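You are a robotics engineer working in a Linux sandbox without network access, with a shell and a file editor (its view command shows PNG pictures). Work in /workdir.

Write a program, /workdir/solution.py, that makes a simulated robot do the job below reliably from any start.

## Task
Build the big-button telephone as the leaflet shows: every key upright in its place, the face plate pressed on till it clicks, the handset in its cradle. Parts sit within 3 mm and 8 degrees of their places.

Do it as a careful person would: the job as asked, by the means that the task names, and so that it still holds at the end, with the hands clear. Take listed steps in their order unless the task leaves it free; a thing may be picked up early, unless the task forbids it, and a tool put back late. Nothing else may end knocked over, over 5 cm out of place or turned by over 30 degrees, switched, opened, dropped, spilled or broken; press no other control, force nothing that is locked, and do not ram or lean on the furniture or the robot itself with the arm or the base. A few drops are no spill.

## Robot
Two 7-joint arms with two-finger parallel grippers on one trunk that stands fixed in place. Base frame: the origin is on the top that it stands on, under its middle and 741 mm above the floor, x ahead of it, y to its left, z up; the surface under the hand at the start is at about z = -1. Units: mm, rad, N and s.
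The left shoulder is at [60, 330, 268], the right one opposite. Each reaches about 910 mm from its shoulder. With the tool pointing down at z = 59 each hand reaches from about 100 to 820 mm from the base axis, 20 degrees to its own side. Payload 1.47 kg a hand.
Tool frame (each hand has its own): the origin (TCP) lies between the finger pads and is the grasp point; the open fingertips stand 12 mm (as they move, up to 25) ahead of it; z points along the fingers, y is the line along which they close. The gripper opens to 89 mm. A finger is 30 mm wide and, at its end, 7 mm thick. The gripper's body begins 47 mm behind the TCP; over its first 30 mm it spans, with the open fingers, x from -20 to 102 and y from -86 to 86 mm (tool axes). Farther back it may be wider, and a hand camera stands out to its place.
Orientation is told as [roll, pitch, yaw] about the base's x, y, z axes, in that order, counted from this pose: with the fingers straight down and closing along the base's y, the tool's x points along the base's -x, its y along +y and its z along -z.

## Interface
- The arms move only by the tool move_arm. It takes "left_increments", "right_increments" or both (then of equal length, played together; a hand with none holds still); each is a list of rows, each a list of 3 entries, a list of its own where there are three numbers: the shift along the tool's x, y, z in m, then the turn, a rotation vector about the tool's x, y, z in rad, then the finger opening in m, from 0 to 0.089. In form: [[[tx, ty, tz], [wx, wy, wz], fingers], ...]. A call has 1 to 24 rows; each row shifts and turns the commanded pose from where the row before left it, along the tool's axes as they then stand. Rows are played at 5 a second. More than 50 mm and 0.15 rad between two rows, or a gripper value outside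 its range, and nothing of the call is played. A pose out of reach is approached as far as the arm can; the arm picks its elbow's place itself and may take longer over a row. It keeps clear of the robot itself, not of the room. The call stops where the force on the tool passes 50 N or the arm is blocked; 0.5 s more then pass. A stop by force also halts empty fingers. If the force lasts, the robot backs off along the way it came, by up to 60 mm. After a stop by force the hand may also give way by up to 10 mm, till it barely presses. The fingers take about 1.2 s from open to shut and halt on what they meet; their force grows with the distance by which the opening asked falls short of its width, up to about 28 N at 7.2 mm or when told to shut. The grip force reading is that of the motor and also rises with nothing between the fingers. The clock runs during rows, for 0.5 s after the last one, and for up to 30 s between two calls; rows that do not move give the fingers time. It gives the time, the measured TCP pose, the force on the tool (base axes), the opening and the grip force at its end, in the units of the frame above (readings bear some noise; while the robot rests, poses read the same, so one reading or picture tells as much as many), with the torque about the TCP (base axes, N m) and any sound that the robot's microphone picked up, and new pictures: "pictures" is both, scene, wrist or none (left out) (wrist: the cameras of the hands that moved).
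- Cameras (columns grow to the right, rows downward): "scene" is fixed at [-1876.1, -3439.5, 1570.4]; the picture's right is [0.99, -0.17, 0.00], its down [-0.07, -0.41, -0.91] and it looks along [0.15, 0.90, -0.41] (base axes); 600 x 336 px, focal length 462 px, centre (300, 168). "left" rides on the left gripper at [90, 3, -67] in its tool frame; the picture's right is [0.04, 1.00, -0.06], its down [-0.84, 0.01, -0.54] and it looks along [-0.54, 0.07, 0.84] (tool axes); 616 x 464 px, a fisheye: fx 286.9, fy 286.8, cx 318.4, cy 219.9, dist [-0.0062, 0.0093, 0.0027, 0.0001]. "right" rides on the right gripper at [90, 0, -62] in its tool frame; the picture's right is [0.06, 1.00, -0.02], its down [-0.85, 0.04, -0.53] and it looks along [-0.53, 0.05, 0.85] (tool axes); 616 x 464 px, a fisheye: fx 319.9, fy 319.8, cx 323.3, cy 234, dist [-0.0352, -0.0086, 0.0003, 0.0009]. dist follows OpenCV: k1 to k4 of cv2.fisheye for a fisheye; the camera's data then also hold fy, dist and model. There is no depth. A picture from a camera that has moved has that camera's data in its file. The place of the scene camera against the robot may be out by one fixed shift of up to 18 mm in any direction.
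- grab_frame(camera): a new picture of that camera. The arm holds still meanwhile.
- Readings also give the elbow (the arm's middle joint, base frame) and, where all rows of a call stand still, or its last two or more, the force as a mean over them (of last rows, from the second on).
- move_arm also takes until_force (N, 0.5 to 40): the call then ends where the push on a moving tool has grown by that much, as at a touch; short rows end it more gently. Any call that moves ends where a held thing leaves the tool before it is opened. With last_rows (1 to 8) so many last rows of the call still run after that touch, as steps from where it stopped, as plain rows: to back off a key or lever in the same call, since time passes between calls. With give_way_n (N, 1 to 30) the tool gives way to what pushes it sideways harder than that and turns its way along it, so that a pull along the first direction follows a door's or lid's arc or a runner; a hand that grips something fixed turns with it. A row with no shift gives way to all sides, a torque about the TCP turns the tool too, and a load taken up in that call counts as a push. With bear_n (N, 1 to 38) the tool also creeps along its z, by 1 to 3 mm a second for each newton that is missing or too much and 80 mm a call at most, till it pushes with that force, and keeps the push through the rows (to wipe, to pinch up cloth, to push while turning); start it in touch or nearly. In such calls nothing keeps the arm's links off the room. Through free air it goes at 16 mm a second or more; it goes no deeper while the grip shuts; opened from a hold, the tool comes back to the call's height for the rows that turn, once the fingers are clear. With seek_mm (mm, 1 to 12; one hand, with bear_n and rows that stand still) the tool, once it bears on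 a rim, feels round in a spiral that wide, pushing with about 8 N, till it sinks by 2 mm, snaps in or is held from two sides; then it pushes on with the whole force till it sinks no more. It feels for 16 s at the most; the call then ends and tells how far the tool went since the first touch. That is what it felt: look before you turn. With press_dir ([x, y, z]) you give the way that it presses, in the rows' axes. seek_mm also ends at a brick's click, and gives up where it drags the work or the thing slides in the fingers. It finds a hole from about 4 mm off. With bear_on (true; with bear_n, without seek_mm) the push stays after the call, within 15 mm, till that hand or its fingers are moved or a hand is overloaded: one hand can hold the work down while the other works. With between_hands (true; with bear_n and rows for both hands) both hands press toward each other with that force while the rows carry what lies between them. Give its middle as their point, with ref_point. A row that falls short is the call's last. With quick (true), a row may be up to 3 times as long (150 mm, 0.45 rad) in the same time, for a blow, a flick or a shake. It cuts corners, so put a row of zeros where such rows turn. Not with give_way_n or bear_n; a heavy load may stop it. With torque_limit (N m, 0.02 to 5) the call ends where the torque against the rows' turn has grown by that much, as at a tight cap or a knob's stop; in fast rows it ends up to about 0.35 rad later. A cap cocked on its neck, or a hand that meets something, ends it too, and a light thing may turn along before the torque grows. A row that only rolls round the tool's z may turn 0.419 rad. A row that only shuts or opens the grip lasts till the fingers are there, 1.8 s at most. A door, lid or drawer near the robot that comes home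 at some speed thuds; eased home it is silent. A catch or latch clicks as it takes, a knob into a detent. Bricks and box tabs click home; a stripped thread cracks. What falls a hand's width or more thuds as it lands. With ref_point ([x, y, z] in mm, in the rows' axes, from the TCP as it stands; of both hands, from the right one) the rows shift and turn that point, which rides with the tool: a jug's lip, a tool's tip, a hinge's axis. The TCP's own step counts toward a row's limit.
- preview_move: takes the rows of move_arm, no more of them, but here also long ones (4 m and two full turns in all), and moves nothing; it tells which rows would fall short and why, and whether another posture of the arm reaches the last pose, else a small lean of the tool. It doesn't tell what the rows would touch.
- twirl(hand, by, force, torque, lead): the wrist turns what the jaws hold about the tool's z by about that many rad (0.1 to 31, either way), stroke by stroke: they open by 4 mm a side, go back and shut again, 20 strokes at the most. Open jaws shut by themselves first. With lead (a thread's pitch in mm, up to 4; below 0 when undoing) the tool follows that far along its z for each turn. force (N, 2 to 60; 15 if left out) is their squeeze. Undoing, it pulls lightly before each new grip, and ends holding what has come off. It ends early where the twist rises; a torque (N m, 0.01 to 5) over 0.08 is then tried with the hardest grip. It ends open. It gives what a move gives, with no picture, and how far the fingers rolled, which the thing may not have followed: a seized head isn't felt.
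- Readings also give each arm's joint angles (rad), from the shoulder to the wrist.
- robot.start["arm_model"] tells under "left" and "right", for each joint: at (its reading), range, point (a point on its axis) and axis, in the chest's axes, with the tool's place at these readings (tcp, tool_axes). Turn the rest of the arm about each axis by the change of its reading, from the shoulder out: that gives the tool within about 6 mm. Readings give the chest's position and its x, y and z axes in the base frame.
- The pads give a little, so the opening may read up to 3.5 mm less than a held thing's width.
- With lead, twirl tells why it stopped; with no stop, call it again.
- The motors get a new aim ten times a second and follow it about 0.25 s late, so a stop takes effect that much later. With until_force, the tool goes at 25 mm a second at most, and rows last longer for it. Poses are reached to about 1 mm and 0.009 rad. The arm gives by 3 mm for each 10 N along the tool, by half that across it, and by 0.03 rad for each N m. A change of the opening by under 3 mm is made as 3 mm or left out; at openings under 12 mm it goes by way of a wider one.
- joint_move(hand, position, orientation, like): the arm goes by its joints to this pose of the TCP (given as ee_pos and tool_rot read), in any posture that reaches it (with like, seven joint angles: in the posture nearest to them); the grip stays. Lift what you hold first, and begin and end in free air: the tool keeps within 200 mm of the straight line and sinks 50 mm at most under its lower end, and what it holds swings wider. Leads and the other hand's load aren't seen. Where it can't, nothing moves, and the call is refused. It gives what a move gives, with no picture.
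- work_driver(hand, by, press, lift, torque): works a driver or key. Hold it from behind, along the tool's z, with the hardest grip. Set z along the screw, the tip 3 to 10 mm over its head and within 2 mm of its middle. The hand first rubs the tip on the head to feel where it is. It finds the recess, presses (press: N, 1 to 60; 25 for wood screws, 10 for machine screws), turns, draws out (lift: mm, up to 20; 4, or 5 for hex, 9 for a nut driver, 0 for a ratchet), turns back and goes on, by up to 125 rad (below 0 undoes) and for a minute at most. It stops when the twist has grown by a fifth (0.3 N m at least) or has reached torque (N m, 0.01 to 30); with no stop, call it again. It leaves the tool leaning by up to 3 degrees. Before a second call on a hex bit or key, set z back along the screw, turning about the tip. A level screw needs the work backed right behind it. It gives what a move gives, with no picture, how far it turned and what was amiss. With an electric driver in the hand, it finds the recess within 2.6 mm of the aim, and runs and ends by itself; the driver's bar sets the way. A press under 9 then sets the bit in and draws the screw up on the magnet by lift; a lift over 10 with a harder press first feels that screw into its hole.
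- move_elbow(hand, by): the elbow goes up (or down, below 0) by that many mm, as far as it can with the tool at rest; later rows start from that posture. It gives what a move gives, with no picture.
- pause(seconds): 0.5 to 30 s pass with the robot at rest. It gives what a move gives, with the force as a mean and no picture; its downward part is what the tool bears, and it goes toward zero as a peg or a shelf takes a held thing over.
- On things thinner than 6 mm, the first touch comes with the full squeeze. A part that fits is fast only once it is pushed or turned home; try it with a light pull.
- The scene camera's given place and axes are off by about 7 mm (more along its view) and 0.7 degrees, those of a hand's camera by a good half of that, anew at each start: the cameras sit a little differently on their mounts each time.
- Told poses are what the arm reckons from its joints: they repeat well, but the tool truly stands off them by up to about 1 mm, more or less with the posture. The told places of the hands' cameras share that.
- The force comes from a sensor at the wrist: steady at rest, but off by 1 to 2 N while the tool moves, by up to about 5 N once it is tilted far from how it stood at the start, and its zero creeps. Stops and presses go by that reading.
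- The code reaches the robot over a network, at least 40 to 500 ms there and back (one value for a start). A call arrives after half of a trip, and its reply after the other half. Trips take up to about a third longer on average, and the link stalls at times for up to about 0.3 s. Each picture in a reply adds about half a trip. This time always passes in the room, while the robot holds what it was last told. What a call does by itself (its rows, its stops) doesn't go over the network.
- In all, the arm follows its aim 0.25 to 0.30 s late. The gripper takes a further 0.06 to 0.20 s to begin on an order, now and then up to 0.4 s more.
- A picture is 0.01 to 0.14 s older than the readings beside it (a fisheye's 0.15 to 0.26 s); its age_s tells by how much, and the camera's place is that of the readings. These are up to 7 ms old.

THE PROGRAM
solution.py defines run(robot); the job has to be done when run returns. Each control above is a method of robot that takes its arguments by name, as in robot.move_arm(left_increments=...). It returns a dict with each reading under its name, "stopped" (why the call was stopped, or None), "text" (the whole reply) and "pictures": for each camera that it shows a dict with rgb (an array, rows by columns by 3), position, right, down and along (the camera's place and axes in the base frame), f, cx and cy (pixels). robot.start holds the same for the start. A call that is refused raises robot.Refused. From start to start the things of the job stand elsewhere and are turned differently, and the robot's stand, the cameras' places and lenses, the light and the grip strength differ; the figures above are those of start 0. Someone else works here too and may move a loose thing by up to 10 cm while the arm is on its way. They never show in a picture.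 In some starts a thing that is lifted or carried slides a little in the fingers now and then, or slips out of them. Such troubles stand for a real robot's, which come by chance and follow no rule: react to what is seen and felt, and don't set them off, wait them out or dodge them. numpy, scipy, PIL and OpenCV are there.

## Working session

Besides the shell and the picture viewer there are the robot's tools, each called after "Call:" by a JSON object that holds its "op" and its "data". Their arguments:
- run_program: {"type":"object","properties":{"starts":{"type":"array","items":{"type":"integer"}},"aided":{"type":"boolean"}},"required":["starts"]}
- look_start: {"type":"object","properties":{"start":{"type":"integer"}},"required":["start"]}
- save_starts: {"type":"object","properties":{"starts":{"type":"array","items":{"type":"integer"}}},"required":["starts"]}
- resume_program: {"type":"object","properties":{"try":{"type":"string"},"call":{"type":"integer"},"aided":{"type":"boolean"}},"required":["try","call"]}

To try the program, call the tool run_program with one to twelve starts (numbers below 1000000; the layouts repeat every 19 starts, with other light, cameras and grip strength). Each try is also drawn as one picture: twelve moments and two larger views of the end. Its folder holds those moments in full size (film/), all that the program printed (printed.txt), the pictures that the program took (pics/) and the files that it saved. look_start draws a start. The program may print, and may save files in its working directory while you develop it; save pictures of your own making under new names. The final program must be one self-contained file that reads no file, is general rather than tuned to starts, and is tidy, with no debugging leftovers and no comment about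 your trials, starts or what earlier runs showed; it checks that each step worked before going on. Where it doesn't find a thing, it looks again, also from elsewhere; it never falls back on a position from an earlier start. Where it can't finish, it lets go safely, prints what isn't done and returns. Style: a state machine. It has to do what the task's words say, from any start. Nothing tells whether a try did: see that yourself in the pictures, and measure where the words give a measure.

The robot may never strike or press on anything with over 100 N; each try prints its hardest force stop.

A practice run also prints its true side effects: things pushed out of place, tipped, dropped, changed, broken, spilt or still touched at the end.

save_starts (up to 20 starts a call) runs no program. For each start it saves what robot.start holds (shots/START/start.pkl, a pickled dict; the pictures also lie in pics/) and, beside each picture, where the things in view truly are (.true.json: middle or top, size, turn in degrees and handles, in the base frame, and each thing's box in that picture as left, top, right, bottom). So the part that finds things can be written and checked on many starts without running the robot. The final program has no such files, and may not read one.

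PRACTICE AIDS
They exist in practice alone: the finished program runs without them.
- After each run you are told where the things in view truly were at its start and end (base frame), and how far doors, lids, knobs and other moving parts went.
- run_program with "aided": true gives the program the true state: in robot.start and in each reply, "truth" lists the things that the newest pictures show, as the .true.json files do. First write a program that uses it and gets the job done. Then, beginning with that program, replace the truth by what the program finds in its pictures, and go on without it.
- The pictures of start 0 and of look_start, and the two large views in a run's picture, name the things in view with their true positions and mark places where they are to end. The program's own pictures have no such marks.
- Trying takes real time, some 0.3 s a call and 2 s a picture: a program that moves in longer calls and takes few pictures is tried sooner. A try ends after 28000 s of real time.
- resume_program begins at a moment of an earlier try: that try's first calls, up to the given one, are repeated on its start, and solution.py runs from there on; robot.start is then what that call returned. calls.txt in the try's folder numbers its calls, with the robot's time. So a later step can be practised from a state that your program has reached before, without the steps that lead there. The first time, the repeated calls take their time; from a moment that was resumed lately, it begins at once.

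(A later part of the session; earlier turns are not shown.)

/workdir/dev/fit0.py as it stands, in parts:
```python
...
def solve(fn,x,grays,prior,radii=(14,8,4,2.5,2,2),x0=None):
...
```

```bash
cd /workdir; cat > src/10_geometry.py <<'E'
"""Builds the big-button telephone with two arms and their hand cameras.

Lengths are in mm, angles in rad and forces in N. Every part has a frame whose x
points to the right of the finished telephone, y to its far end and z up.
"""
import itertools

import cv2
import numpy as np
from scipy.spatial.transform import Rotation


# --------------------------------------------------------------------------- geometry

UP = np.array([0.0, 0.0, 1.0])
FINGERS_DOWN = np.diag([-1.0, 1.0, -1.0])
norm = np.linalg.norm


def turn(vector):
    return Rotation.from_rotvec(vector).as_matrix()


def turn_vector(matrix):
    return Rotation.from_matrix(matrix).as_rotvec()


def spin(angle):
    c, s = np.cos(angle), np.sin(angle)
    return np.array([[c, -s, 0.0], [s, c, 0.0], [0.0, 0.0, 1.0]])


def wrap(angle):
    return (angle + np.pi) % (2 * np.pi) - np.pi


def lean_and_yaw(matrix):
    """Splits a rotation into a spin about the vertical and the lean that follows it."""
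    axis = np.array([-matrix[1, 2], matrix[0, 2], 0.0])
    lean = axis / max(norm(axis), 1e-9) * np.arctan2(norm(axis), matrix[2, 2])
    level = turn(-lean) @ matrix
    return lean, np.arctan2(level[1, 0], level[0, 0])


class Pose:
    """A place p with axes R."""

    def __init__(self, p=(0.0, 0.0, 0.0), R=np.eye(3)):
        self.p, self.R = np.array(p, float), np.array(R, float)

    def __matmul__(self, other):
        return Pose(self.p + self.R @ other.p, self.R @ other.R)

    def __call__(self, points):
        return np.asarray(points) @ self.R.T + self.p

    def __repr__(self):
        x, y, z = self.p
        return f"({x:.1f}, {y:.1f}, {z:.1f}) yaw {np.degrees(self.yaw):.1f} tilt {np.degrees(self.tilt):.1f}"

    def local(self, points):
        return (np.asarray(points) - self.p) @ self.R

    def inverse(self):
        return Pose(-self.p @ self.R, self.R.T)

    def moved(self, shift, rotation=(0.0, 0.0, 0.0)):
        """Shifted, and turned about its own origin, along the outer axes."""
        return Pose(self.p + shift, turn(rotation) @ self.R)

    def raised(self, height):
        return Pose(self.p + height * UP, self.R)

    def at_height(self, z):
        return self.raised(z - self.p[2])

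    @property
    def yaw(self):
        return lean_and_yaw(self.R)[1]

    @property
    def tilt(self):
        return np.arccos(np.clip(self.R[2, 2], -1, 1))


class Box:
    """A block that spans from corner `low` to corner `high` in the frame `pose`."""

    def __init__(self, low, high, pose=Pose()):
        low, high = np.array(low, float), np.array(high, float)
        self.pose, self.half = pose @ Pose((low + high) / 2), abs(high - low) / 2

    def placed(self, pose):
        return Box(-self.half, self.half, pose @ self.pose)

    def distance(self, points):
        """Distance to the surface, below zero inside."""
        excess = abs(self.pose.local(points)) - self.half
        return norm(np.maximum(excess, 0), axis=-1) + np.minimum(excess.max(-1), 0)

    def surface(self, spacing):
        axes = [np.linspace(-h, h, int(np.ceil(2 * h / spacing)) + 1) for h in self.half]
        grid = np.stack(np.meshgrid(*axes), -1).reshape(-1, 3)
        return self.pose(grid[(abs(grid) > self.half - 1e-6).any(1)])

    def hides(self, eye, points, margin=0.0):
        """Tells for each point whether the block stands between it and the eye."""
        origin = self.pose.local(eye)
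        ray = self.pose.local(points) - origin + 1e-9
        a, b = (-self.half - margin - origin) / ray, (self.half + margin - origin) / ray
        enters, leaves = np.minimum(a, b).max(-1), np.maximum(a, b).min(-1)
        return (enters < leaves) & (enters < 1) & (leaves > 0)


class Post:
    """An upright cylinder."""

    def __init__(self, centre, radius, bottom, top):
        self.centre, self.radius, self.bottom, self.top = np.array(centre[:2], float), radius, bottom, top

    def distance(self, points):
        aside = norm(points[..., :2] - self.centre, axis=-1) - self.radius
        beyond = np.maximum(self.bottom - points[..., 2], points[..., 2] - self.top)
        return np.hypot(np.maximum(aside, 0), np.maximum(beyond, 0)) + np.minimum(np.maximum(aside, beyond), 0)


def clearance(points, obstacles):
    return min((obstacle.distance(points).min() for obstacle in obstacles), default=np.inf)


class Setback(Exception):
    """A step did not work out; the state machine decides how to go on."""

E
cat > src/20_arm.py <<'E'

# --------------------------------------------------------------------------- arms

WIDE_OPEN = 89.0
ROWS_A_CALL = 24
TWIST_LIMIT = np.radians(186)
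WRIST_REACH = (150.0, 640.0)


def tip_length(opening):
    """How far the fingertips stand ahead of the TCP; they swing on 55 mm links."""
    return np.sqrt(55.0 ** 2 - (opening / 2 - 9.0) ** 2) - 30.3


def finger_blocks(opening):
    tip, inner = tip_length(opening), opening / 2
    return [block for side in (1, -1) for block in (
        Box((-15, side * inner, tip - 46), (15, side * (inner + 7), tip)),
        Box((-8, side * inner, tip - 46), (8, side * (inner + 16), tip - 16)))]


def hand_blocks(opening):
    """The finger links, the gripper's body, the wrist and the camera."""
    tip, inner = tip_length(opening), opening / 2
    links = [block for side in (1, -1) for block in (
        Box((-16, side * inner, -50), (18, side * (inner + 26), tip - 32)),
        Box((-16, side * 10, -70), (18, side * (inner / 2 + 64), tip - 52)))]
    return links + [Box((-28, -60, -150), (28, 60, -47)), Box((-42, -42, -290), (42, 42, -150)),
                    Box((70, -18, -95), (106, 18, -47))]


class Arm:
    """One arm: keeps track of its commanded pose and turns poses into rows."""

    def __init__(self, robot, side):
        self.robot, self.side = robot, side
        self.outward = 1 if side == "left" else -1
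        self.shoulder = np.add(robot.start["chest position"], robot.start["arm_model"][side]["point"][1])
        self.reply = robot.start
        self.aim = self.pose
        self.opening = min(self.width + 0.2, WIDE_OPEN)
        self.mount_error = Pose()
        self.camera_in_tool = self.pose.inverse() @ View(self).camera

    def reading(self, name):
        return np.array(self.reply[f"{self.side}_{name}"], float)

    @property
    def pose(self):
        axes = Rotation.from_euler("xyz", self.reading("tool_rot")).as_matrix() @ FINGERS_DOWN
        return Pose(self.reading("ee_pos"), axes)

    @property
    def width(self):
        return float(self.reading("gripper_width"))

    @property
    def force(self):
        return self.reading("contact_force")

    def wrist(self, pose):
        return pose((0.0, 0.0, -247.0))

    def heading(self, pose):
        x, y, _ = self.wrist(pose) - self.shoulder
        return np.arctan2(y, x)

    def reach_margin(self, pose):
        """How far the wrist joint is from the nearest and the farthest that it can go."""
        span = pose.R.T @ (self.wrist(pose) - self.shoulder)
        distance = np.hypot(norm(span[:2]) - 76.0, span[2])
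        return min(distance - WRIST_REACH[0], WRIST_REACH[1] - distance)

    def twist(self, pose):
        """The last joint's turn for this pose, 0 with the camera on the side away from the shoulder."""
        return wrap(lean_and_yaw(pose.R @ FINGERS_DOWN)[1] - self.heading(pose) + np.pi)

    def twist_now(self):
        joint = self.outward * self.reading("joint angles")[6]
        return joint + wrap(self.twist(self.aim) - joint)

    def twist_after(self, twist, pose):
        """The twist at `pose`, reached the short way round if the last joint allows it."""
        nearest = twist + wrap(self.twist(pose) - twist)
        return nearest if abs(nearest) <= TWIST_LIMIT else self.twist(pose)

    def rows(self, poses):
        rows = []
        for before, after in zip([self.aim] + poses, poses):
            step = before.inverse() @ after
            rows.append([(step.p / 1000).tolist(), turn_vector(step.R).tolist(), self.opening / 1000])
        return rows

    def can_follow(self, poses):
        """Asks the robot whether the arm would get through these poses."""
        picked = np.unique(np.linspace(0, len(poses) - 1, ROWS_A_CALL).round().astype(int))
        try:
            reply = self.robot.preview_move(**{f"{self.side}_increments": self.rows([poses[i] for i in picked])})
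        except self.robot.Refused:
            return False
        trace("preview", reply["text"]) if "fall short" in reply["text"] else None  # DEV
        return "fall short" not in reply["text"]

    def play(self, poses, opening=None, settle=0, picture=False, **options):
        """Goes through the poses, one a row, then rests for `settle` rows. Tells why it stopped, if it did."""
        if opening is not None:
            self.opening = float(np.clip(opening, 0, WIDE_OPEN))
        poses = list(poses) or [self.aim]
        poses += [poses[-1]] * max(settle, 2 * picture)
        while poses:
            now, poses = poses[:ROWS_A_CALL], poses[ROWS_A_CALL:]
            if picture and not poses:
                options["pictures"] = "wrist"
            self.reply = self.robot.move_arm(**{f"{self.side}_increments": self.rows(now)}, **options)
            trace_move(self, now, options)  # DEV
            if self.reply["stopped"] or "bear_n" in options:
                self.aim = self.pose
                return self.reply["stopped"]
            self.aim = now[-1]
        return None

    def trust_readings(self):
        """In free air the commanded pose lies within the arm's resolution of the measured one."""
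        pose = self.pose
        shift = np.clip(0.8 * (self.aim.p - pose.p), -0.7, 0.7)
        rotation = np.clip(0.9 * turn_vector(self.aim.R @ pose.R.T), -0.007, 0.007)
        self.aim = pose.moved(shift, rotation)

    def line(self, *targets, step=30.0):
        """Poses along straight lines from the commanded pose through the targets."""
        poses = []
        for start, end in zip((self.aim,) + targets, targets):
            shift, rotation = end.p - start.p, turn_vector(end.R @ start.R.T)
            count = int(np.ceil(max(norm(shift) / step, norm(rotation) / 0.145, 1e-6)))
            poses += [start.moved(shift * k / count, rotation * k / count) for k in range(1, count + 1)]
        return poses

    def go(self, *targets, step=30.0, **options):
        return self.play(self.line(*targets, step=step), **options)

    def grip(self, opening):
        self.play([], opening=opening)

    def raise_elbow(self):
        """Undoes the sideways swing that the elbow takes on near the last joint's limit."""
        if abs(self.reading("joint angles")[4]) > 0.7 and abs(self.reading("joint angles")[2]) > 0.9:
            self.reply = self.robot.move_elbow(hand=self.side, by=300)
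            trace_move(self, [self.aim], {"elbow": 1})  # DEV

    def look(self):
        """The newest picture of this hand's camera, taken now unless the last move brought one."""
        if self.side not in self.reply["pictures"]:
            self.reply = {**self.reply, "pictures": self.robot.grab_frame(camera=self.side)["pictures"]}
        return trace_view(View(self))  # DEV
        return View(self)

E
cat > src/30_vision.py <<'E'

# --------------------------------------------------------------------------- pictures

class View:
    """One picture of a hand's fisheye camera, with the place that it was taken from."""

    def __init__(self, arm):
        picture = arm.reply["pictures"][arm.side]
        self.arm, self.tool, self.opening = arm, arm.pose, arm.width
        self.rgb = cv2.GaussianBlur(np.asarray(picture["rgb"], np.float32), (0, 0), 0.6)
        self.focal = np.array([picture["f"], picture.get("fy", picture["f"])])
        self.centre = np.array([picture["cx"], picture["cy"]])
        self.distortion = np.array(picture["dist"])
        axes = np.column_stack([picture["right"], picture["down"], picture["along"]])
        self.told = Pose(picture["position"], Rotation.from_matrix(axes).as_matrix())

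    @property
    def camera(self):
        return self.told @ self.arm.mount_error

    def project(self, points, camera=None):
        local = (camera or self.camera).local(points)
        aside = norm(local[..., :2], axis=-1) + 1e-9
        angle = np.arctan2(aside, local[..., 2])
        bent = angle * np.polyval(np.r_[self.distortion[::-1], 1.0], np.minimum(angle, 1.3) ** 2)
        return self.centre + self.focal * local[..., :2] * (bent / aside)[..., None]

    def sees(self, points, blocks=()):
        """Tells for each point whether it is in the picture and hidden by neither the hand nor the blocks."""
        pixels, eye = self.project(points), self.camera.p
        seen = ((pixels > 3) & (pixels < np.array(self.rgb.shape[1::-1]) - 4)).all(-1)
        seen &= norm(pixels - self.centre, axis=-1) < 0.48 * self.rgb.shape[1]
        rays = self.tool.local(points) - self.tool.local(eye)
        near_hand = seen & (rays[..., 0] < -0.55 * rays[..., 2])
        hand = [block.placed(self.tool) for block in finger_blocks(self.opening) + hand_blocks(self.opening)[:-2]]
        seen[near_hand] = ~np.any([block.hides(eye, points[near_hand], 1.0) for block in hand], axis=0)
        for block in blocks:
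            seen &= ~block.hides(eye, points)
        return seen

    def sample(self, pixels):
        pixels = pixels.astype(np.float32)
        return cv2.remap(self.rgb, pixels[..., 0], pixels[..., 1], cv2.INTER_CUBIC, borderMode=cv2.BORDER_REPLICATE)

    def colours(self, points):
        points = np.asarray(points, float)
        return self.sample(self.project(points.reshape(-1, *points.shape[-2:]))).reshape(points.shape)

    def on_level(self, point, z):
        """Where the line of sight through a point crosses the height z."""
        eye = self.camera.p
        return eye + (point - eye) * (z - eye[2]) / (point[2] - eye[2])


def plane_grid(pose, half_x, half_y, spacing):
    """Points in the xy plane of a frame; rows run along its y, columns along its x."""
    x, y = np.meshgrid(*(spacing * np.arange(-round(half / spacing), round(half / spacing) + 1)
                         for half in (half_x, half_y)))
    return pose(np.stack([x, y, np.zeros_like(x)], -1))


# An edge model has a row for each sample: its point, its tangent, a direction across the
# edge, and the change of colour that is expected in that direction (zero for any change).
LIGHTER = np.ones(3) / 3
DARKER = -LIGHTER
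ANY_CHANGE = np.zeros(3)


def straight_edge(start, end, across, change, spacing, margin=2.5):
    start, end = np.array(start, float), np.array(end, float)
    length = norm(end - start)
    tangent = (end - start) / length
    along = np.linspace(margin, length - margin, max(3, round(length / spacing)))
    return np.hstack([start + along[:, None] * tangent, np.tile(np.r_[tangent, across, change], (len(along), 1))])


def rectangle_edges(centre, size, change, spacing=5.0):
    """A level rectangle; the change of colour is counted outward."""
    half, sides = np.array([size[0] / 2, size[1] / 2, 0]), []
    for quarter in range(4):
        outward, along, _ = spin(quarter * np.pi / 2).T
        middle = centre + outward * half
        sides.append(straight_edge(middle - along * half, middle + along * half, outward, change, spacing))
    return np.vstack(sides)


def circle_edges(centre, radius, change, count=32):
    angles = np.arange(count) * 2 * np.pi / count
    outward = np.column_stack([np.cos(angles), np.sin(angles), np.zeros(count)])
    return np.hstack([centre + radius * outward, np.cross(UP, outward), outward, np.tile(change, (count, 1))])


def outline_edges(box, eye, rounding, change, spacing=3.0):
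    """The outline of a block with rounded edges as it is seen from `eye`."""
    eye, unit, edges = box.pose.local(eye), np.eye(3), []
    for k, sign_i, sign_j in itertools.product(range(3), (1, -1), (1, -1)):
        i, j = (k + 1) % 3, (k + 2) % 3
        if (sign_i * eye[i] > box.half[i]) != (sign_j * eye[j] > box.half[j]):
            diagonal = sign_i * unit[i] + sign_j * unit[j]
            axis = diagonal * (box.half - rounding)
            outward = np.cross(unit[k], eye - axis)
            outward *= np.sign(outward @ diagonal) / norm(outward)
            middle, along = axis + rounding * outward, unit[k] * box.half
            edges.append(straight_edge(middle - along, middle + along, outward, change, spacing, rounding + 1.5))
    return placed_edges(np.vstack(edges), box.pose)


def placed_edges(edges, pose, scale=1.0):
    return np.hstack([pose(scale * edges[:, :3]), edges[:, 3:6] @ pose.R.T, edges[:, 6:9] @ pose.R.T, edges[:, 9:]])


class EdgeMatch:
    """For each sample of an edge model, the likeliest edge within `radius` pixels in a view."""

    def __init__(self, view, camera, edges, radius):
        pixels = view.project(edges[:, :3], camera)
        tangent = view.project(edges[:, :3] + 0.1 * edges[:, 3:6], camera) - pixels
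        across = view.project(edges[:, :3] + 0.1 * edges[:, 6:9], camera) - pixels
        tangent /= norm(tangent, axis=1, keepdims=True) + 1e-12
        self.normal = tangent[:, ::-1] * (-1, 1)
        self.normal *= np.where((self.normal * across).sum(1, keepdims=True) < 0, -1, 1)

        offsets = np.arange(-radius - 1, radius + 1.1, 0.5)
        spots = pixels[:, None] + offsets[:, None] * self.normal[:, None]
        profile = sum(view.sample(spots + k * tangent[:, None]) for k in (-1.2, 0, 1.2)) / 3
        slope = profile[:, 2:] - profile[:, :-2]
        strength = np.where(edges[:, 9:].any(1, keepdims=True), (slope * edges[:, None, 9:]).sum(2),
                            norm(slope, axis=2) / np.sqrt(3) - 0.7)
        before, here, after, offsets = strength[:, :-2], strength[:, 1:-1], strength[:, 2:], offsets[2:-2]
        peaks = (here > 1.5) & (here >= before) & (here >= after)
        best = np.arange(len(edges)), np.argmax(peaks * here * np.exp(-(offsets / radius) ** 2), 1)
        bend = np.minimum(before[best] - 2 * here[best] + after[best], -1e-6)
        offset = offsets[best[1]] + np.clip(0.25 * (before[best] - after[best]) / bend, -0.5, 0.5)
        self.view, self.found, self.pixels = view, peaks[best], pixels + offset[:, None] * self.normal

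    def errors(self, camera, points):
        return ((self.view.project(points, camera) - self.pixels) * self.normal).sum(1)[self.found]


def fit_edges(views, models, arrange, leeway, radii):
    """Finds the unknowns that lay an edge model for each view onto the edges in its picture.

    `arrange(unknowns)` gives the model's pose and scale and each view's camera. `leeway` tells how
    far each unknown may be from zero. Gives the unknowns and each view's share of samples that fit.
    """
    leeway = np.asarray(leeway, float)
    unknowns = np.zeros(len(leeway))

    def errors(values):
        pose, scale, cameras = arrange(values * leeway)
        return [match.errors(camera, pose(scale * model[:, :3]))
                for match, camera, model in zip(matches, cameras, models)]

    for radius in radii:
        pose, scale, cameras = arrange(unknowns * leeway)
        matches = [EdgeMatch(view, camera, placed_edges(model, pose, scale), radius)
                   for view, camera, model in zip(views, cameras, models)]
        error = np.concatenate(errors(unknowns))
        slopes = np.column_stack([(np.concatenate(errors(unknowns + 1e-3 * unit)) - error) / 1e-3
                                  for unit in np.eye(len(leeway))])
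        step = np.zeros(len(leeway))
        for tolerance in np.maximum(radius / np.arange(1.0, 6.0), 0.7):
            weights = 1 / (1 + ((error + slopes @ step) / tolerance) ** 2) ** 2
            step = -np.linalg.solve(slopes.T * weights @ slopes + np.eye(len(leeway)),
                                    slopes.T @ (weights * error) + unknowns)
        unknowns += step
    shares = [np.sum(abs(error) < 0.9) / len(model) for error, model in zip(errors(unknowns), models)]
    return unknowns * leeway, shares


def find_outlines(view, edges, z, yaws, spacing, count, scales=(1.0,)):
    """Searches a view for a level edge model at height z. Gives the likeliest (score, pose, scale)."""
    eye = view.camera.p
    middle = view.on_level(view.camera((0.0, -0.3, 1.0)), z)
    extent = 1.3 * (eye[2] - z)
    grid = plane_grid(Pose(middle), extent, extent, spacing)
    picture = cv2.GaussianBlur(np.log(np.maximum(view.colours(grid), 0) + 25), (0, 0), 0.7)
    dx, dy = cv2.Sobel(picture, -1, 1, 0, scale=1 / 8), cv2.Sobel(picture, -1, 0, 1, scale=1 / 8)
    weight = view.sees(grid) / ((dx * dx + dy * dy).sum(2) + 0.003)
    fields = [cv2.GaussianBlur((field.sum(2) * weight).astype(np.float32), (0, 0), 0.7)
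              for field in (dx * dx - dy * dy, 2 * dx * dy)]

    trials = list(itertools.product(yaws, scales))
    best, best_trial = np.full(grid.shape[:2], -1.0, np.float32), np.zeros(grid.shape[:2], int)
    for index, (yaw, scale) in enumerate(trials):
        model = placed_edges(edges, Pose(R=spin(yaw)), scale / spacing)
        cells = model[:, :2].round().astype(int)
        half, angles, score = abs(cells).max(), 2 * np.arctan2(model[:, 7], model[:, 6]), 0
        for field, values in zip(fields, (np.cos(angles), np.sin(angles))):
            kernel = np.zeros((2 * half + 1, 2 * half + 1), np.float32)
            np.add.at(kernel, (cells[:, 1] + half, cells[:, 0] + half), values / len(model))
            score = score + cv2.filter2D(field, -1, kernel, borderType=cv2.BORDER_CONSTANT)
        best_trial[score > best] = index
        best = np.maximum(best, score)

    found = []
    for _ in range(count):
        row, column = np.unravel_index(best.argmax(), best.shape)
        yaw, scale = trials[best_trial[row, column]]
        found.append((float(best[row, column]), Pose(grid[row, column], spin(yaw)), scale))
        cv2.circle(best, (int(column), int(row)), round(12 / spacing), -1.0, -1)
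    return found

E
cat > src/40_housing.py <<'E'

# --------------------------------------------------------------------------- the housing

class Housing:
    """The telephone's base. Its frame lies in the middle of its deck; sizes are for scale 1."""

    SIZE = np.array([202.0, 188.0, 21.0])
    KEYPAD, KEY_PITCH = np.array([33.7, -33.5, 0.0]), np.array([32.0, 25.0])
    BOARD_POCKET, SPEAKER_RING = np.array([33.7, 54.9, 0.0]), np.array([-67.2, 0.1, 0.0])
    STEM_HEIGHT = 10.6
    EDGES = np.vstack([
        rectangle_edges(KEYPAD, KEY_PITCH * (3, 4), LIGHTER),
        rectangle_edges(BOARD_POCKET, (107.4, 53.6), LIGHTER),
        rectangle_edges(SPEAKER_RING + (0, 64.4, 0), (47.9, 48.9), LIGHTER, 4.0),
        rectangle_edges(SPEAKER_RING - (0, 64.4, 0), (47.9, 48.9), LIGHTER, 4.0),
        circle_edges(SPEAKER_RING + 3.8 * UP, 17.6, LIGHTER, 20),
        circle_edges(SPEAKER_RING + 3.8 * UP, 20.15, DARKER, 20),
        rectangle_edges(-1.5 * UP, (200.6, 187.4), DARKER, 10.0)])

    def __init__(self, pose, scale):
        self.pose, self.scale = pose, scale

    @classmethod
    def find(cls, view):
        """Searches an overview picture for the housing. Gives None if it does not show."""
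        found = []
        for _, pose, scale in find_outlines(view, cls.EDGES, cls.SIZE[2] + 4, np.radians(np.arange(0, 360, 3.0)),
                                            4.0, 3, (0.94, 0.98, 1.02, 1.06)):
            housing = cls(pose, scale)
            found.append((housing.refit([view], (10, 10, 0.01, 0.1, 0.05), (10, 6, 4, 2)), housing))
        share, housing = max(found, key=lambda entry: entry[0])
        trace("housing", [round(entry[0], 2) for entry in found], housing.pose, housing.scale)  # DEV
        return housing if share > 0.5 else None

    def refit(self, views, leeway, radii, mount_leeway=(0.0, 0.0), blocks=(), least_share=0.0):
        """Fits the place, turn and size of the housing, and the error of the camera's mount, to the views."""
        arm = views[0].arm
        models = [self.EDGES[view.sees(self.pose(self.scale * self.EDGES[:, :3]), blocks)] for view in views]
        if min(map(len, models)) < 50:
            return 0.0

        def arrange(unknowns):
            mount_error = arm.mount_error @ Pose(unknowns[5:8], turn(unknowns[8:]))
            return (self.pose.moved(unknowns[:3], unknowns[3] * UP), self.scale + unknowns[4],
                    [view.told @ mount_error for view in views])

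        unknowns, shares = fit_edges(views, models, arrange, np.r_[leeway, np.repeat(mount_leeway, 3)], radii)
        if min(shares) >= least_share:
            self.pose, self.scale, cameras = arrange(unknowns)
            arm.mount_error = views[0].told.inverse() @ cameras[0]
        return min(shares)

    def spot(self, point):
        """The frame, with the housing's axes, at a point of its drawing."""
        return self.pose @ Pose(self.scale * np.asarray(point))

E
cat > dev/trace.py <<'E'

# DEV-ONLY tracing
import pickle, time
np.set_printoptions(precision=2, suppress=True, linewidth=220)
_N = [0]; _T0 = time.time(); TRUTH = {}
def trace(*a): print("   ", *a)
def _truth(r):
    for t in r.get("truth") or []: TRUTH[t["name"]] = t
def trace_move(arm, now, options):
    r = arm.reply; _truth(r); e = arm.pose.p - now[-1].p
    extra = [l for l in r["text"].split("\n") if not l.startswith(("time", "left_", "right_", "chest", "stopped", "left joints", "right joints"))]
    print("      mv", arm.side[0], "t%.1f" % r["time"], "n%d" % len(now), arm.pose.p, "rot", np.degrees(arm.reading("tool_rot")).round(1), "e", e.round(1), "F", arm.force, "w", arm.width, r[arm.side + "_grip_force"],
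          "q", arm.reading("joint angles").round(1), {k: v for k, v in options.items() if k != "pictures"} or "", r["stopped"] or "", extra or "")
def trace_view(v):
    r = v.arm.reply; _truth(r)
    d = dict(picture={k: x for k, x in r["pictures"][v.arm.side].items() if k != "rgb"}, png=cv2.imencode(".png", np.asarray(r["pictures"][v.arm.side]["rgb"]))[1], side=v.arm.side,
             tool=(v.tool.p, v.tool.R), width=v.opening, mount=(v.arm.mount_error.p, v.arm.mount_error.R), truth=dict(TRUTH), time=r["time"])
    pickle.dump(d, open("w%03d.pkl" % _N[0], "wb")); v.number = _N[0]; print("      view", _N[0], "cpu %.0f real %.0f" % (time.process_time(), time.time() - _T0)); _N[0] += 1
    return v
E
cat > dev/x5.py <<'E'

def eye_pose(arm, C, yaw, lean):
    R = spin(yaw) @ turn((0, lean, 0)) @ FINGERS_DOWN
    return Pose(np.array(C) - R @ arm.camera_in_tool.p, R)
def fly(arm, T, **k):
    t0 = arm.twist_now(); t1 = arm.twist_after(t0, T); A = arm.aim
    l0, y0 = lean_and_yaw(A.R @ FINGERS_DOWN); l1, y1 = lean_and_yaw(T.R @ FINGERS_DOWN)
    dy = t1 - t0 + wrap(arm.heading(T) - arm.heading(A))
    n = int(np.ceil(max(norm(T.p - A.p) / 40, np.hypot(dy, norm(l1 - l0)) / .13, 1)))
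    arm.go(*[Pose(A.p + (T.p - A.p) * s, turn(l0 + (l1 - l0) * s) @ spin(y0 + dy * s) @ FINGERS_DOWN) for s in np.arange(1, n + 1) / n], step=45, **k)
    arm.trust_readings()
def shot(arm, C, yaw, lean):
    fly(arm, eye_pose(arm, C, yaw, lean), picture=True); return arm.look()
def calib(arm, H):
    o = arm.outward; z = H.pose.p[2]; c = H.pose.p; V = []
    for yaw, lean, back, h in ((0, .5, 0, 150), (o * 1.4, -.2, 110, 130), (o * 2.8, .15, 60, 140)):
        V.append(shot(arm, c + spin(yaw) @ [-back, 0, h], yaw, lean))
    return V
def run(robot):
    _truth(robot.start)
    L, R = Arm(robot, "left"), Arm(robot, "right")
    park = lambda a: fly(a, Pose((330, a.outward * 460, 330), spin(a.outward * .8) @ FINGERS_DOWN))
    park(R)
    H = None
    for arm, spots in ((L, [(130, 140, 0, .45), (440, 170, 0, .25), (420, 460, .5, .3), (260, 430, .7, .3)]), (R, [(130, -150, 0, .45), (290, -70, 0, .3), (440, -50, 0, .25), (440, -320, -.3, .25), (250, -320, -.4, .3)])):
        o = arm.outward
        v = shot(arm, (270, 180 * o + 30, 400), .2 * o, .25)
        if H is None: H = Housing.find(v)
        else: print(H.refit([v], (.01, .01, .01, 1e-4, 1e-5), (10, 6, 4, 2), (3, .005)))
        V = [v] + calib(arm, H)
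        print("CAL", H.refit(V, (10, 10, 10, .05, .05), (30, 20, 12, 8, 4, 2, 2), (4, .01)), H.pose, H.scale, arm.mount_error.p, turn_vector(arm.mount_error.R) * 100)
        for x, y, yaw, lean in spots: shot(arm, (x, y, 235), yaw, lean)
        if CLOSE:
            for name, t in list(TRUTH.items()):
                c = np.array(t["centre"])
                if (c[1] > 200) != (o > 0) or not any(k in name for k in ("keycap", "circuit", "display", "speaker", "handset", "face plate")): continue
                if norm(c[:2] - arm.shoulder[:2]) < 200 or c[0] < 190: continue
                print("CLOSE", name, _N[0])
                hd = np.arctan2(*(c - arm.shoulder)[1::-1])
                if "keycap" in name: shots = [(hd + o * .5, .0, 25, 110)]
                elif "handset" in name or "plate" in name: shots = [(hd + o * .4, 0, 100, 150), (hd + o * 1.5, -.3, 130, 90), (hd + o * 1.5, .3, 0, 160), (hd + o * 2.6, 0, 60, 160)]
                else: shots = [(hd + o * .3, 0, 20, 120), (hd + o * .3, -.2, 110, 100), (hd + o * 1.4, 0, 70, 120)]
                for yaw, lean, back, h in shots: shot(arm, c + spin(yaw) @ [-back, 0, h + t["size"][2] / 2], yaw, lean)
        arm.go(arm.aim.at_height(200))
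        if o > 0: shot(arm, (430, 100, 330), 0, -.8)
        park(arm); arm.raise_elbow()
    for k in ("telephone base", "telephone leaflet", "blue telephone board", "face plate"): print("TRUE", TRUTH.get(k))
    print("OTHER", [(k, t["centre"], t["size"]) for k, t in TRUTH.items() if "keycap" not in k and "telephone" not in k][3:])
    pickle.dump(dict(truth=TRUTH, mounts={a.side: (a.mount_error.p, a.mount_error.R) for a in (L, R)}, housing=(H.pose.p, H.pose.R, H.scale)), open("end.pkl", "wb"))
    print("." * 3000)
E
sed -i 's/print("." \* 3000)/print(" " * 3200)/' dev/x5.py
(cat src/10* src/20* src/30* src/40* dev/trace.py; echo "CLOSE=True"; cat dev/x5.py) > solution.py; df -h /workdir | tail -1
```

```text
/dev/vda        252G  1.6G   80G   2% /
```

Call:
{"op": "run_program", "data": {"starts": [13,7], "aided": true}}

```text
start 13: the program crashed; ended at 142 s after 48 calls; force stops 0; side effects: none; picture: runs/008_start13/film.png
truly, at the start (base frame, mm): telephone circuit board middle [496.0, -189.0, 14.0], turned 88.0 degrees; display module middle [470.0, -320.0, 11.0], turned 108.0 degrees; speaker capsule middle [213.0, -321.0, 7.0], turned -26.0 degrees; one keycap middle [271.0, -307.0, 9.0], turned -14.0 degrees; two keycap middle [414.0, -153.0, 9.0], turned 33.0 degrees; three keycap middle [488.0, -57.0, 9.0], turned 77.0 degrees; four keycap middle [210.0, -382.0, 9.0], turned -149.0 degrees; five keycap middle [240.0, -143.0, 9.0], turned -36.0 degrees; six keycap middle [544.0, 278.0, 9.0], turned -180.0 degrees; seven keycap middle [453.0, -93.0, 9.0], turned -51.0 degrees; eight keycap middle [298.0, -386.0, 9.0], turned -143.0 degrees; nine keycap middle [425.0, -210.0, 9.0], turned 35.0 degrees; star keycap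 middle [437.0, -362.0, 9.0], turned 85.0 degrees; zero keycap middle [382.0, -181.0, 9.0], turned -130.0 degrees; hash keycap middle [286.0, -172.0, 9.0], turned -79.0 degrees; cordless handset middle [356.0, 381.0, 22.0], turned -88.0 degrees
truly, at the end (base frame, mm): telephone circuit board middle [496.0, -189.0, 14.0], turned 88.0 degrees; display module middle [470.0, -320.0, 11.0], turned 108.0 degrees; speaker capsule middle [213.0, -321.0, 7.0], turned -26.0 degrees; one keycap middle [271.0, -307.0, 9.0], turned -14.0 degrees; two keycap middle [414.0, -153.0, 9.0], turned 33.0 degrees; three keycap middle [488.0, -57.0, 9.0], turned 77.0 degrees; four keycap middle [210.0, -382.0, 9.0], turned -149.0 degrees; five keycap middle [240.0, -143.0, 9.0], turned -36.0 degrees; six keycap middle [544.0, 278.0, 9.0], turned -180.0 degrees; seven keycap middle [453.0, -93.0, 9.0], turned -51.0 degrees; eight keycap middle [298.0, -386.0, 9.0], turned -143.0 degrees; nine keycap middle [425.0, -210.0, 9.0], turned 35.0 degrees; star keycap middle [437.0, -362.0, 9.0], turned 85.0 degrees; zero keycap middle [382.0, -181.0, 9.0], turned -130.0 degrees; hash keycap middle [286.0, -172.0, 9.0], turned -79.0 degrees; cordless handset middle [356.0, 381.0, 22.0], turned -88.0 degrees
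 88.9 0.1 q [ 1.   0.4 -0.5  2.   0.3  0.7 -2.9]   
      view 33 cpu 4 real 150
CLOSE eight keycap 34
      mv r t127.3 n12 [ 343.  -427.2   64.2] rot [  0.1   0.  -41.7] e [ 0.2 -0.6  0.5] F [ 0.2  0.  -0.1] w 88.9 0.1 q [ 0.5 -0.4 -0.9  2.8 -0.5  0.6 -2.4]   
      view 34 cpu 4 real 155
CLOSE nine keycap 35
      mv r t130.1 n9 [ 485.2 -220.9   63.6] rot [  0.2  -0.2 -10.1] e [ 0.8  0.3 -0.1] F [ 0.1  0.2 -0.2] w 88.9 0.0 q [ 1.   0.2 -0.7  2.4  0.3  0.6 -2.9]   
      view 35 cpu 4 real 158
CLOSE star keycap 36
      mv r t132.4 n7 [ 487.5 -395.8   64. ] rot [ -0.1  -0.1 -33.5] e [ 0.3 -0.2  0.3] F [-0.1 -0.2 -0.2] w 88.9 0.0 q [ 0.8  0.3 -0.9  2.4  0.3  0.6 -3. ]   
      view 36 cpu 4 real 161
CLOSE zero keycap 37
      mv r t134.9 n8 [ 441.9 -185.7   63.9] rot [ 0.2  0.  -3.8] e [-0.4 -0.4  0.2] F [ 0.1 -0.1 -0.4] w 88.9 0.0 q [ 1.1  0.1 -0.7  2.5  0.2  0.6 -2.8]   
      view 37 cpu 4 real 164
CLOSE hash keycap 38
      mv r t136.8 n5 [ 346.4 -166.    64.1] rot [ 0.2 -0.2  6.2] e [ 0.3 -0.4  0.4] F [ 0.4 -0.1  0.1] w 88.9 0.1 q [ 1.1 -0.2 -0.7  2.7 -0.2  0.5 -2.6]   
      view 38 cpu 4 real 166
      mv r t138.7 n5 [ 346.  -166.5  201.1] rot [ 0.1 -0.1  6.4] e [-0.2 -0.8  1.1] F [0.1 0.  0.1] w 88.9 0.1 q [ 1.1 -0.5 -0.5  2.6 -0.3  1.1 -2.5]   
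      mv r t142.1 n9 [ 330.8 -460.   330.2] rot [  0.   -0.2 -45.8] e [0.8 0.  0.2] F [ 0.1 -0.2  0. ] w 88.9 0.1 q [ 0.5 -0.8 -0.6  2.3 -0.5  1.6 -2.3]   
TRUE {'name': 'telephone base', 'centre': [351.0, 45.0, 18.0], 'size': [208.0, 194.0, 33.0], 'yaw': -93.0, 'tilt': 0, 'foot_top_z': [2.0, 34.0]}
TRUE {'name': 'telephone leaflet', 'centre': [656.0, 6.0, 124.0], 'size': [413.0, 190.0, 261.0], 'yaw': -94.0, 'tilt': 0, 'foot_top_z': [-6.0, 255.0]}
TRUE {'name': 'blue telephone board', 'centre': [379.0, 9.0, 2.0], 'size': [871.0, 337.0, 17.0], 'yaw': -93.0, 'tilt': 0, 'foot_top_z': [-6.0, 11.0]}
TRUE {'name': 'face plate', 'centre': [343.0, 256.0, 17.0], 'size': [125.0, 180.0, 17.0], 'yaw': -91.0, 'tilt': 0, 'foot_top_z': [9.0, 26.0]}
Traceback (most recent call last):
  File "solution.py", line 616, in run
    print("OTHER", [(k, t["centre"], t["size"]) for k, t in TRUTH.items() if "keycap" not in k and "telephone" not in k][3:])
                                     ~^^^^^^^^
KeyError: 'size'

start 7: the program ran to its end; ended at 128 s after 50 calls; force stops 0; side effects: none; picture: runs/008_start7/film.png
truly, at the start (base frame, mm): telephone circuit board middle [464.0, -160.0, 11.0], turned 88.0 degrees; display module middle [483.0, -361.0, 8.0], turned -13.0 degrees; speaker capsule middle [422.0, 248.0, 5.0], turned -113.0 degrees; one keycap middle [244.0, -308.0, 6.0], turned 125.0 degrees; two keycap middle [349.0, -284.0, 6.0], turned -12.0 degrees; three keycap middle [197.0, -105.0, 6.0], turned 81.0 degrees; four keycap middle [260.0, -250.0, 6.0], turned -70.0 degrees; five keycap middle [446.0, -19.0, 6.0], turned -179.0 degrees; six keycap middle [321.0, -379.0, 6.0], turned 48.0 degrees; seven keycap middle [394.0, -80.0,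 6.0], turned 22.0 degrees; eight keycap middle [352.0, -79.0, 6.0], turned -177.0 degrees; nine keycap middle [227.0, -199.0, 6.0], turned 3.0 degrees; star keycap middle [447.0, 70.0, 6.0], turned 67.0 degrees; zero keycap middle [265.0, -371.0, 6.0], turned -124.0 degrees; hash keycap middle [409.0, -320.0, 6.0], turned -62.0 degrees; cordless handset middle [380.0, 406.0, 19.0], turned -89.0 degrees
truly, at the end (base frame, mm): telephone circuit board middle [464.0, -160.0, 11.0], turned 88.0 degrees; display module middle [477.0, -276.0, 8.0], turned -15.0 degrees; one keycap middle [244.0, -308.0, 6.0], turned 125.0 degrees; two keycap middle [349.0, -284.0, 6.0], turned -12.0 degrees; three keycap middle [197.0, -105.0, 6.0], turned 81.0 degrees; four keycap middle [260.0, -250.0, 6.0], turned -70.0 degrees; five keycap middle [446.0, -19.0, 6.0], turned -179.0 degrees; six keycap middle [321.0, -379.0, 6.0], turned 48.0 degrees; seven keycap middle [394.0, -80.0, 6.0], turned 22.0 degrees; eight keycap middle [352.0, -79.0, 6.0], turned -177.0 degrees; nine keycap middle [227.0, -199.0, 6.0], turned 3.0 degrees; star keycap middle [447.0, 70.0, 6.0], turned 67.0 degrees; zero keycap middle [265.0, -371.0, 6.0], turned -124.0 degrees; hash keycap middle [409.0, -320.0, 6.0], turned -62.0 degrees; cordless handset middle [380.0, 406.0, 19.0], turned -89.0 degrees
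```

```bash
cd /workdir; ls; ls src dev runs; cat src/10_geometry.py
```

```text
dev
pics
runs
shots
solution.py
src
start0
view
dev:
cal5.pkl
fit0.py
fit1.py
fit2.py
fit3.py
mont.py
summ.py
trace.py
vis.py
x1.py
x2.py
x3.py
x4.py
x5.py
xlib.py

runs:
002_start1
003_start5
004_start5
006_start5
007_start5
008_start13
008_start7

src:
10_geometry.py
20_arm.py
30_vision.py
40_housing.py
"""Builds the big-button telephone with two arms and their hand cameras.

Lengths are in mm, angles in rad and forces in N. Every part has a frame whose x
points to the right of the finished telephone, y to its far end and z up.
"""
import itertools

import cv2
import numpy as np
from scipy.spatial.transform import Rotation


# --------------------------------------------------------------------------- geometry

UP = np.array([0.0, 0.0, 1.0])
FINGERS_DOWN = np.diag([-1.0, 1.0, -1.0])
norm = np.linalg.norm


def turn(vector):
    return Rotation.from_rotvec(vector).as_matrix()


def turn_vector(matrix):
    return Rotation.from_matrix(matrix).as_rotvec()


def spin(angle):
    c, s = np.cos(angle), np.sin(angle)
    return np.array([[c, -s, 0.0], [s, c, 0.0], [0.0, 0.0, 1.0]])


def wrap(angle):
    return (angle + np.pi) % (2 * np.pi) - np.pi


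def lean_and_yaw(matrix):
    """Splits a rotation into a spin about the vertical and the lean that follows it."""
    axis = np.array([-matrix[1, 2], matrix[0, 2], 0.0])
    lean = axis / max(norm(axis), 1e-9) * np.arctan2(norm(axis), matrix[2, 2])
    level = turn(-lean) @ matrix
    return lean, np.arctan2(level[1, 0], level[0, 0])


class Pose:
    """A place p with axes R."""

    def __init__(self, p=(0.0, 0.0, 0.0), R=np.eye(3)):
        self.p, self.R = np.array(p, float), np.array(R, float)

    def __matmul__(self, other):
        return Pose(self.p + self.R @ other.p, self.R @ other.R)

    def __call__(self, points):
        return np.asarray(points) @ self.R.T + self.p

    def __repr__(self):
        x, y, z = self.p
        return f"({x:.1f}, {y:.1f}, {z:.1f}) yaw {np.degrees(self.yaw):.1f} tilt {np.degrees(self.tilt):.1f}"

    def local(self, points):
        return (np.asarray(points) - self.p) @ self.R

    def inverse(self):
        return Pose(-self.p @ self.R, self.R.T)

    def moved(self, shift, rotation=(0.0, 0.0, 0.0)):
        """Shifted, and turned about its own origin, along the outer axes."""
        return Pose(self.p + shift, turn(rotation) @ self.R)

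    def raised(self, height):
        return Pose(self.p + height * UP, self.R)

    def at_height(self, z):
        return self.raised(z - self.p[2])

    @property
    def yaw(self):
        return lean_and_yaw(self.R)[1]

    @property
    def tilt(self):
        return np.arccos(np.clip(self.R[2, 2], -1, 1))


class Box:
    """A block that spans from corner `low` to corner `high` in the frame `pose`."""

    def __init__(self, low, high, pose=Pose()):
        low, high = np.array(low, float), np.array(high, float)
        self.pose, self.half = pose @ Pose((low + high) / 2), abs(high - low) / 2

    def placed(self, pose):
        return Box(-self.half, self.half, pose @ self.pose)

    def distance(self, points):
        """Distance to the surface, below zero inside."""
        excess = abs(self.pose.local(points)) - self.half
        return norm(np.maximum(excess, 0), axis=-1) + np.minimum(excess.max(-1), 0)

    def surface(self, spacing):
        axes = [np.linspace(-h, h, int(np.ceil(2 * h / spacing)) + 1) for h in self.half]
        grid = np.stack(np.meshgrid(*axes), -1).reshape(-1, 3)
        return self.pose(grid[(abs(grid) > self.half - 1e-6).any(1)])

    def hides(self, eye, points, margin=0.0):
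        """Tells for each point whether the block stands between it and the eye."""
        origin = self.pose.local(eye)
        ray = self.pose.local(points) - origin + 1e-9
        a, b = (-self.half - margin - origin) / ray, (self.half + margin - origin) / ray
        enters, leaves = np.minimum(a, b).max(-1), np.maximum(a, b).min(-1)
        return (enters < leaves) & (enters < 1) & (leaves > 0)


class Post:
    """An upright cylinder."""

    def __init__(self, centre, radius, bottom, top):
        self.centre, self.radius, self.bottom, self.top = np.array(centre[:2], float), radius, bottom, top

    def distance(self, points):
        aside = norm(points[..., :2] - self.centre, axis=-1) - self.radius
        beyond = np.maximum(self.bottom - points[..., 2], points[..., 2] - self.top)
        return np.hypot(np.maximum(aside, 0), np.maximum(beyond, 0)) + np.minimum(np.maximum(aside, beyond), 0)


def clearance(points, obstacles):
    return min((obstacle.distance(points).min() for obstacle in obstacles), default=np.inf)


class Setback(Exception):
    """A step did not work out; the state machine decides how to go on."""
```

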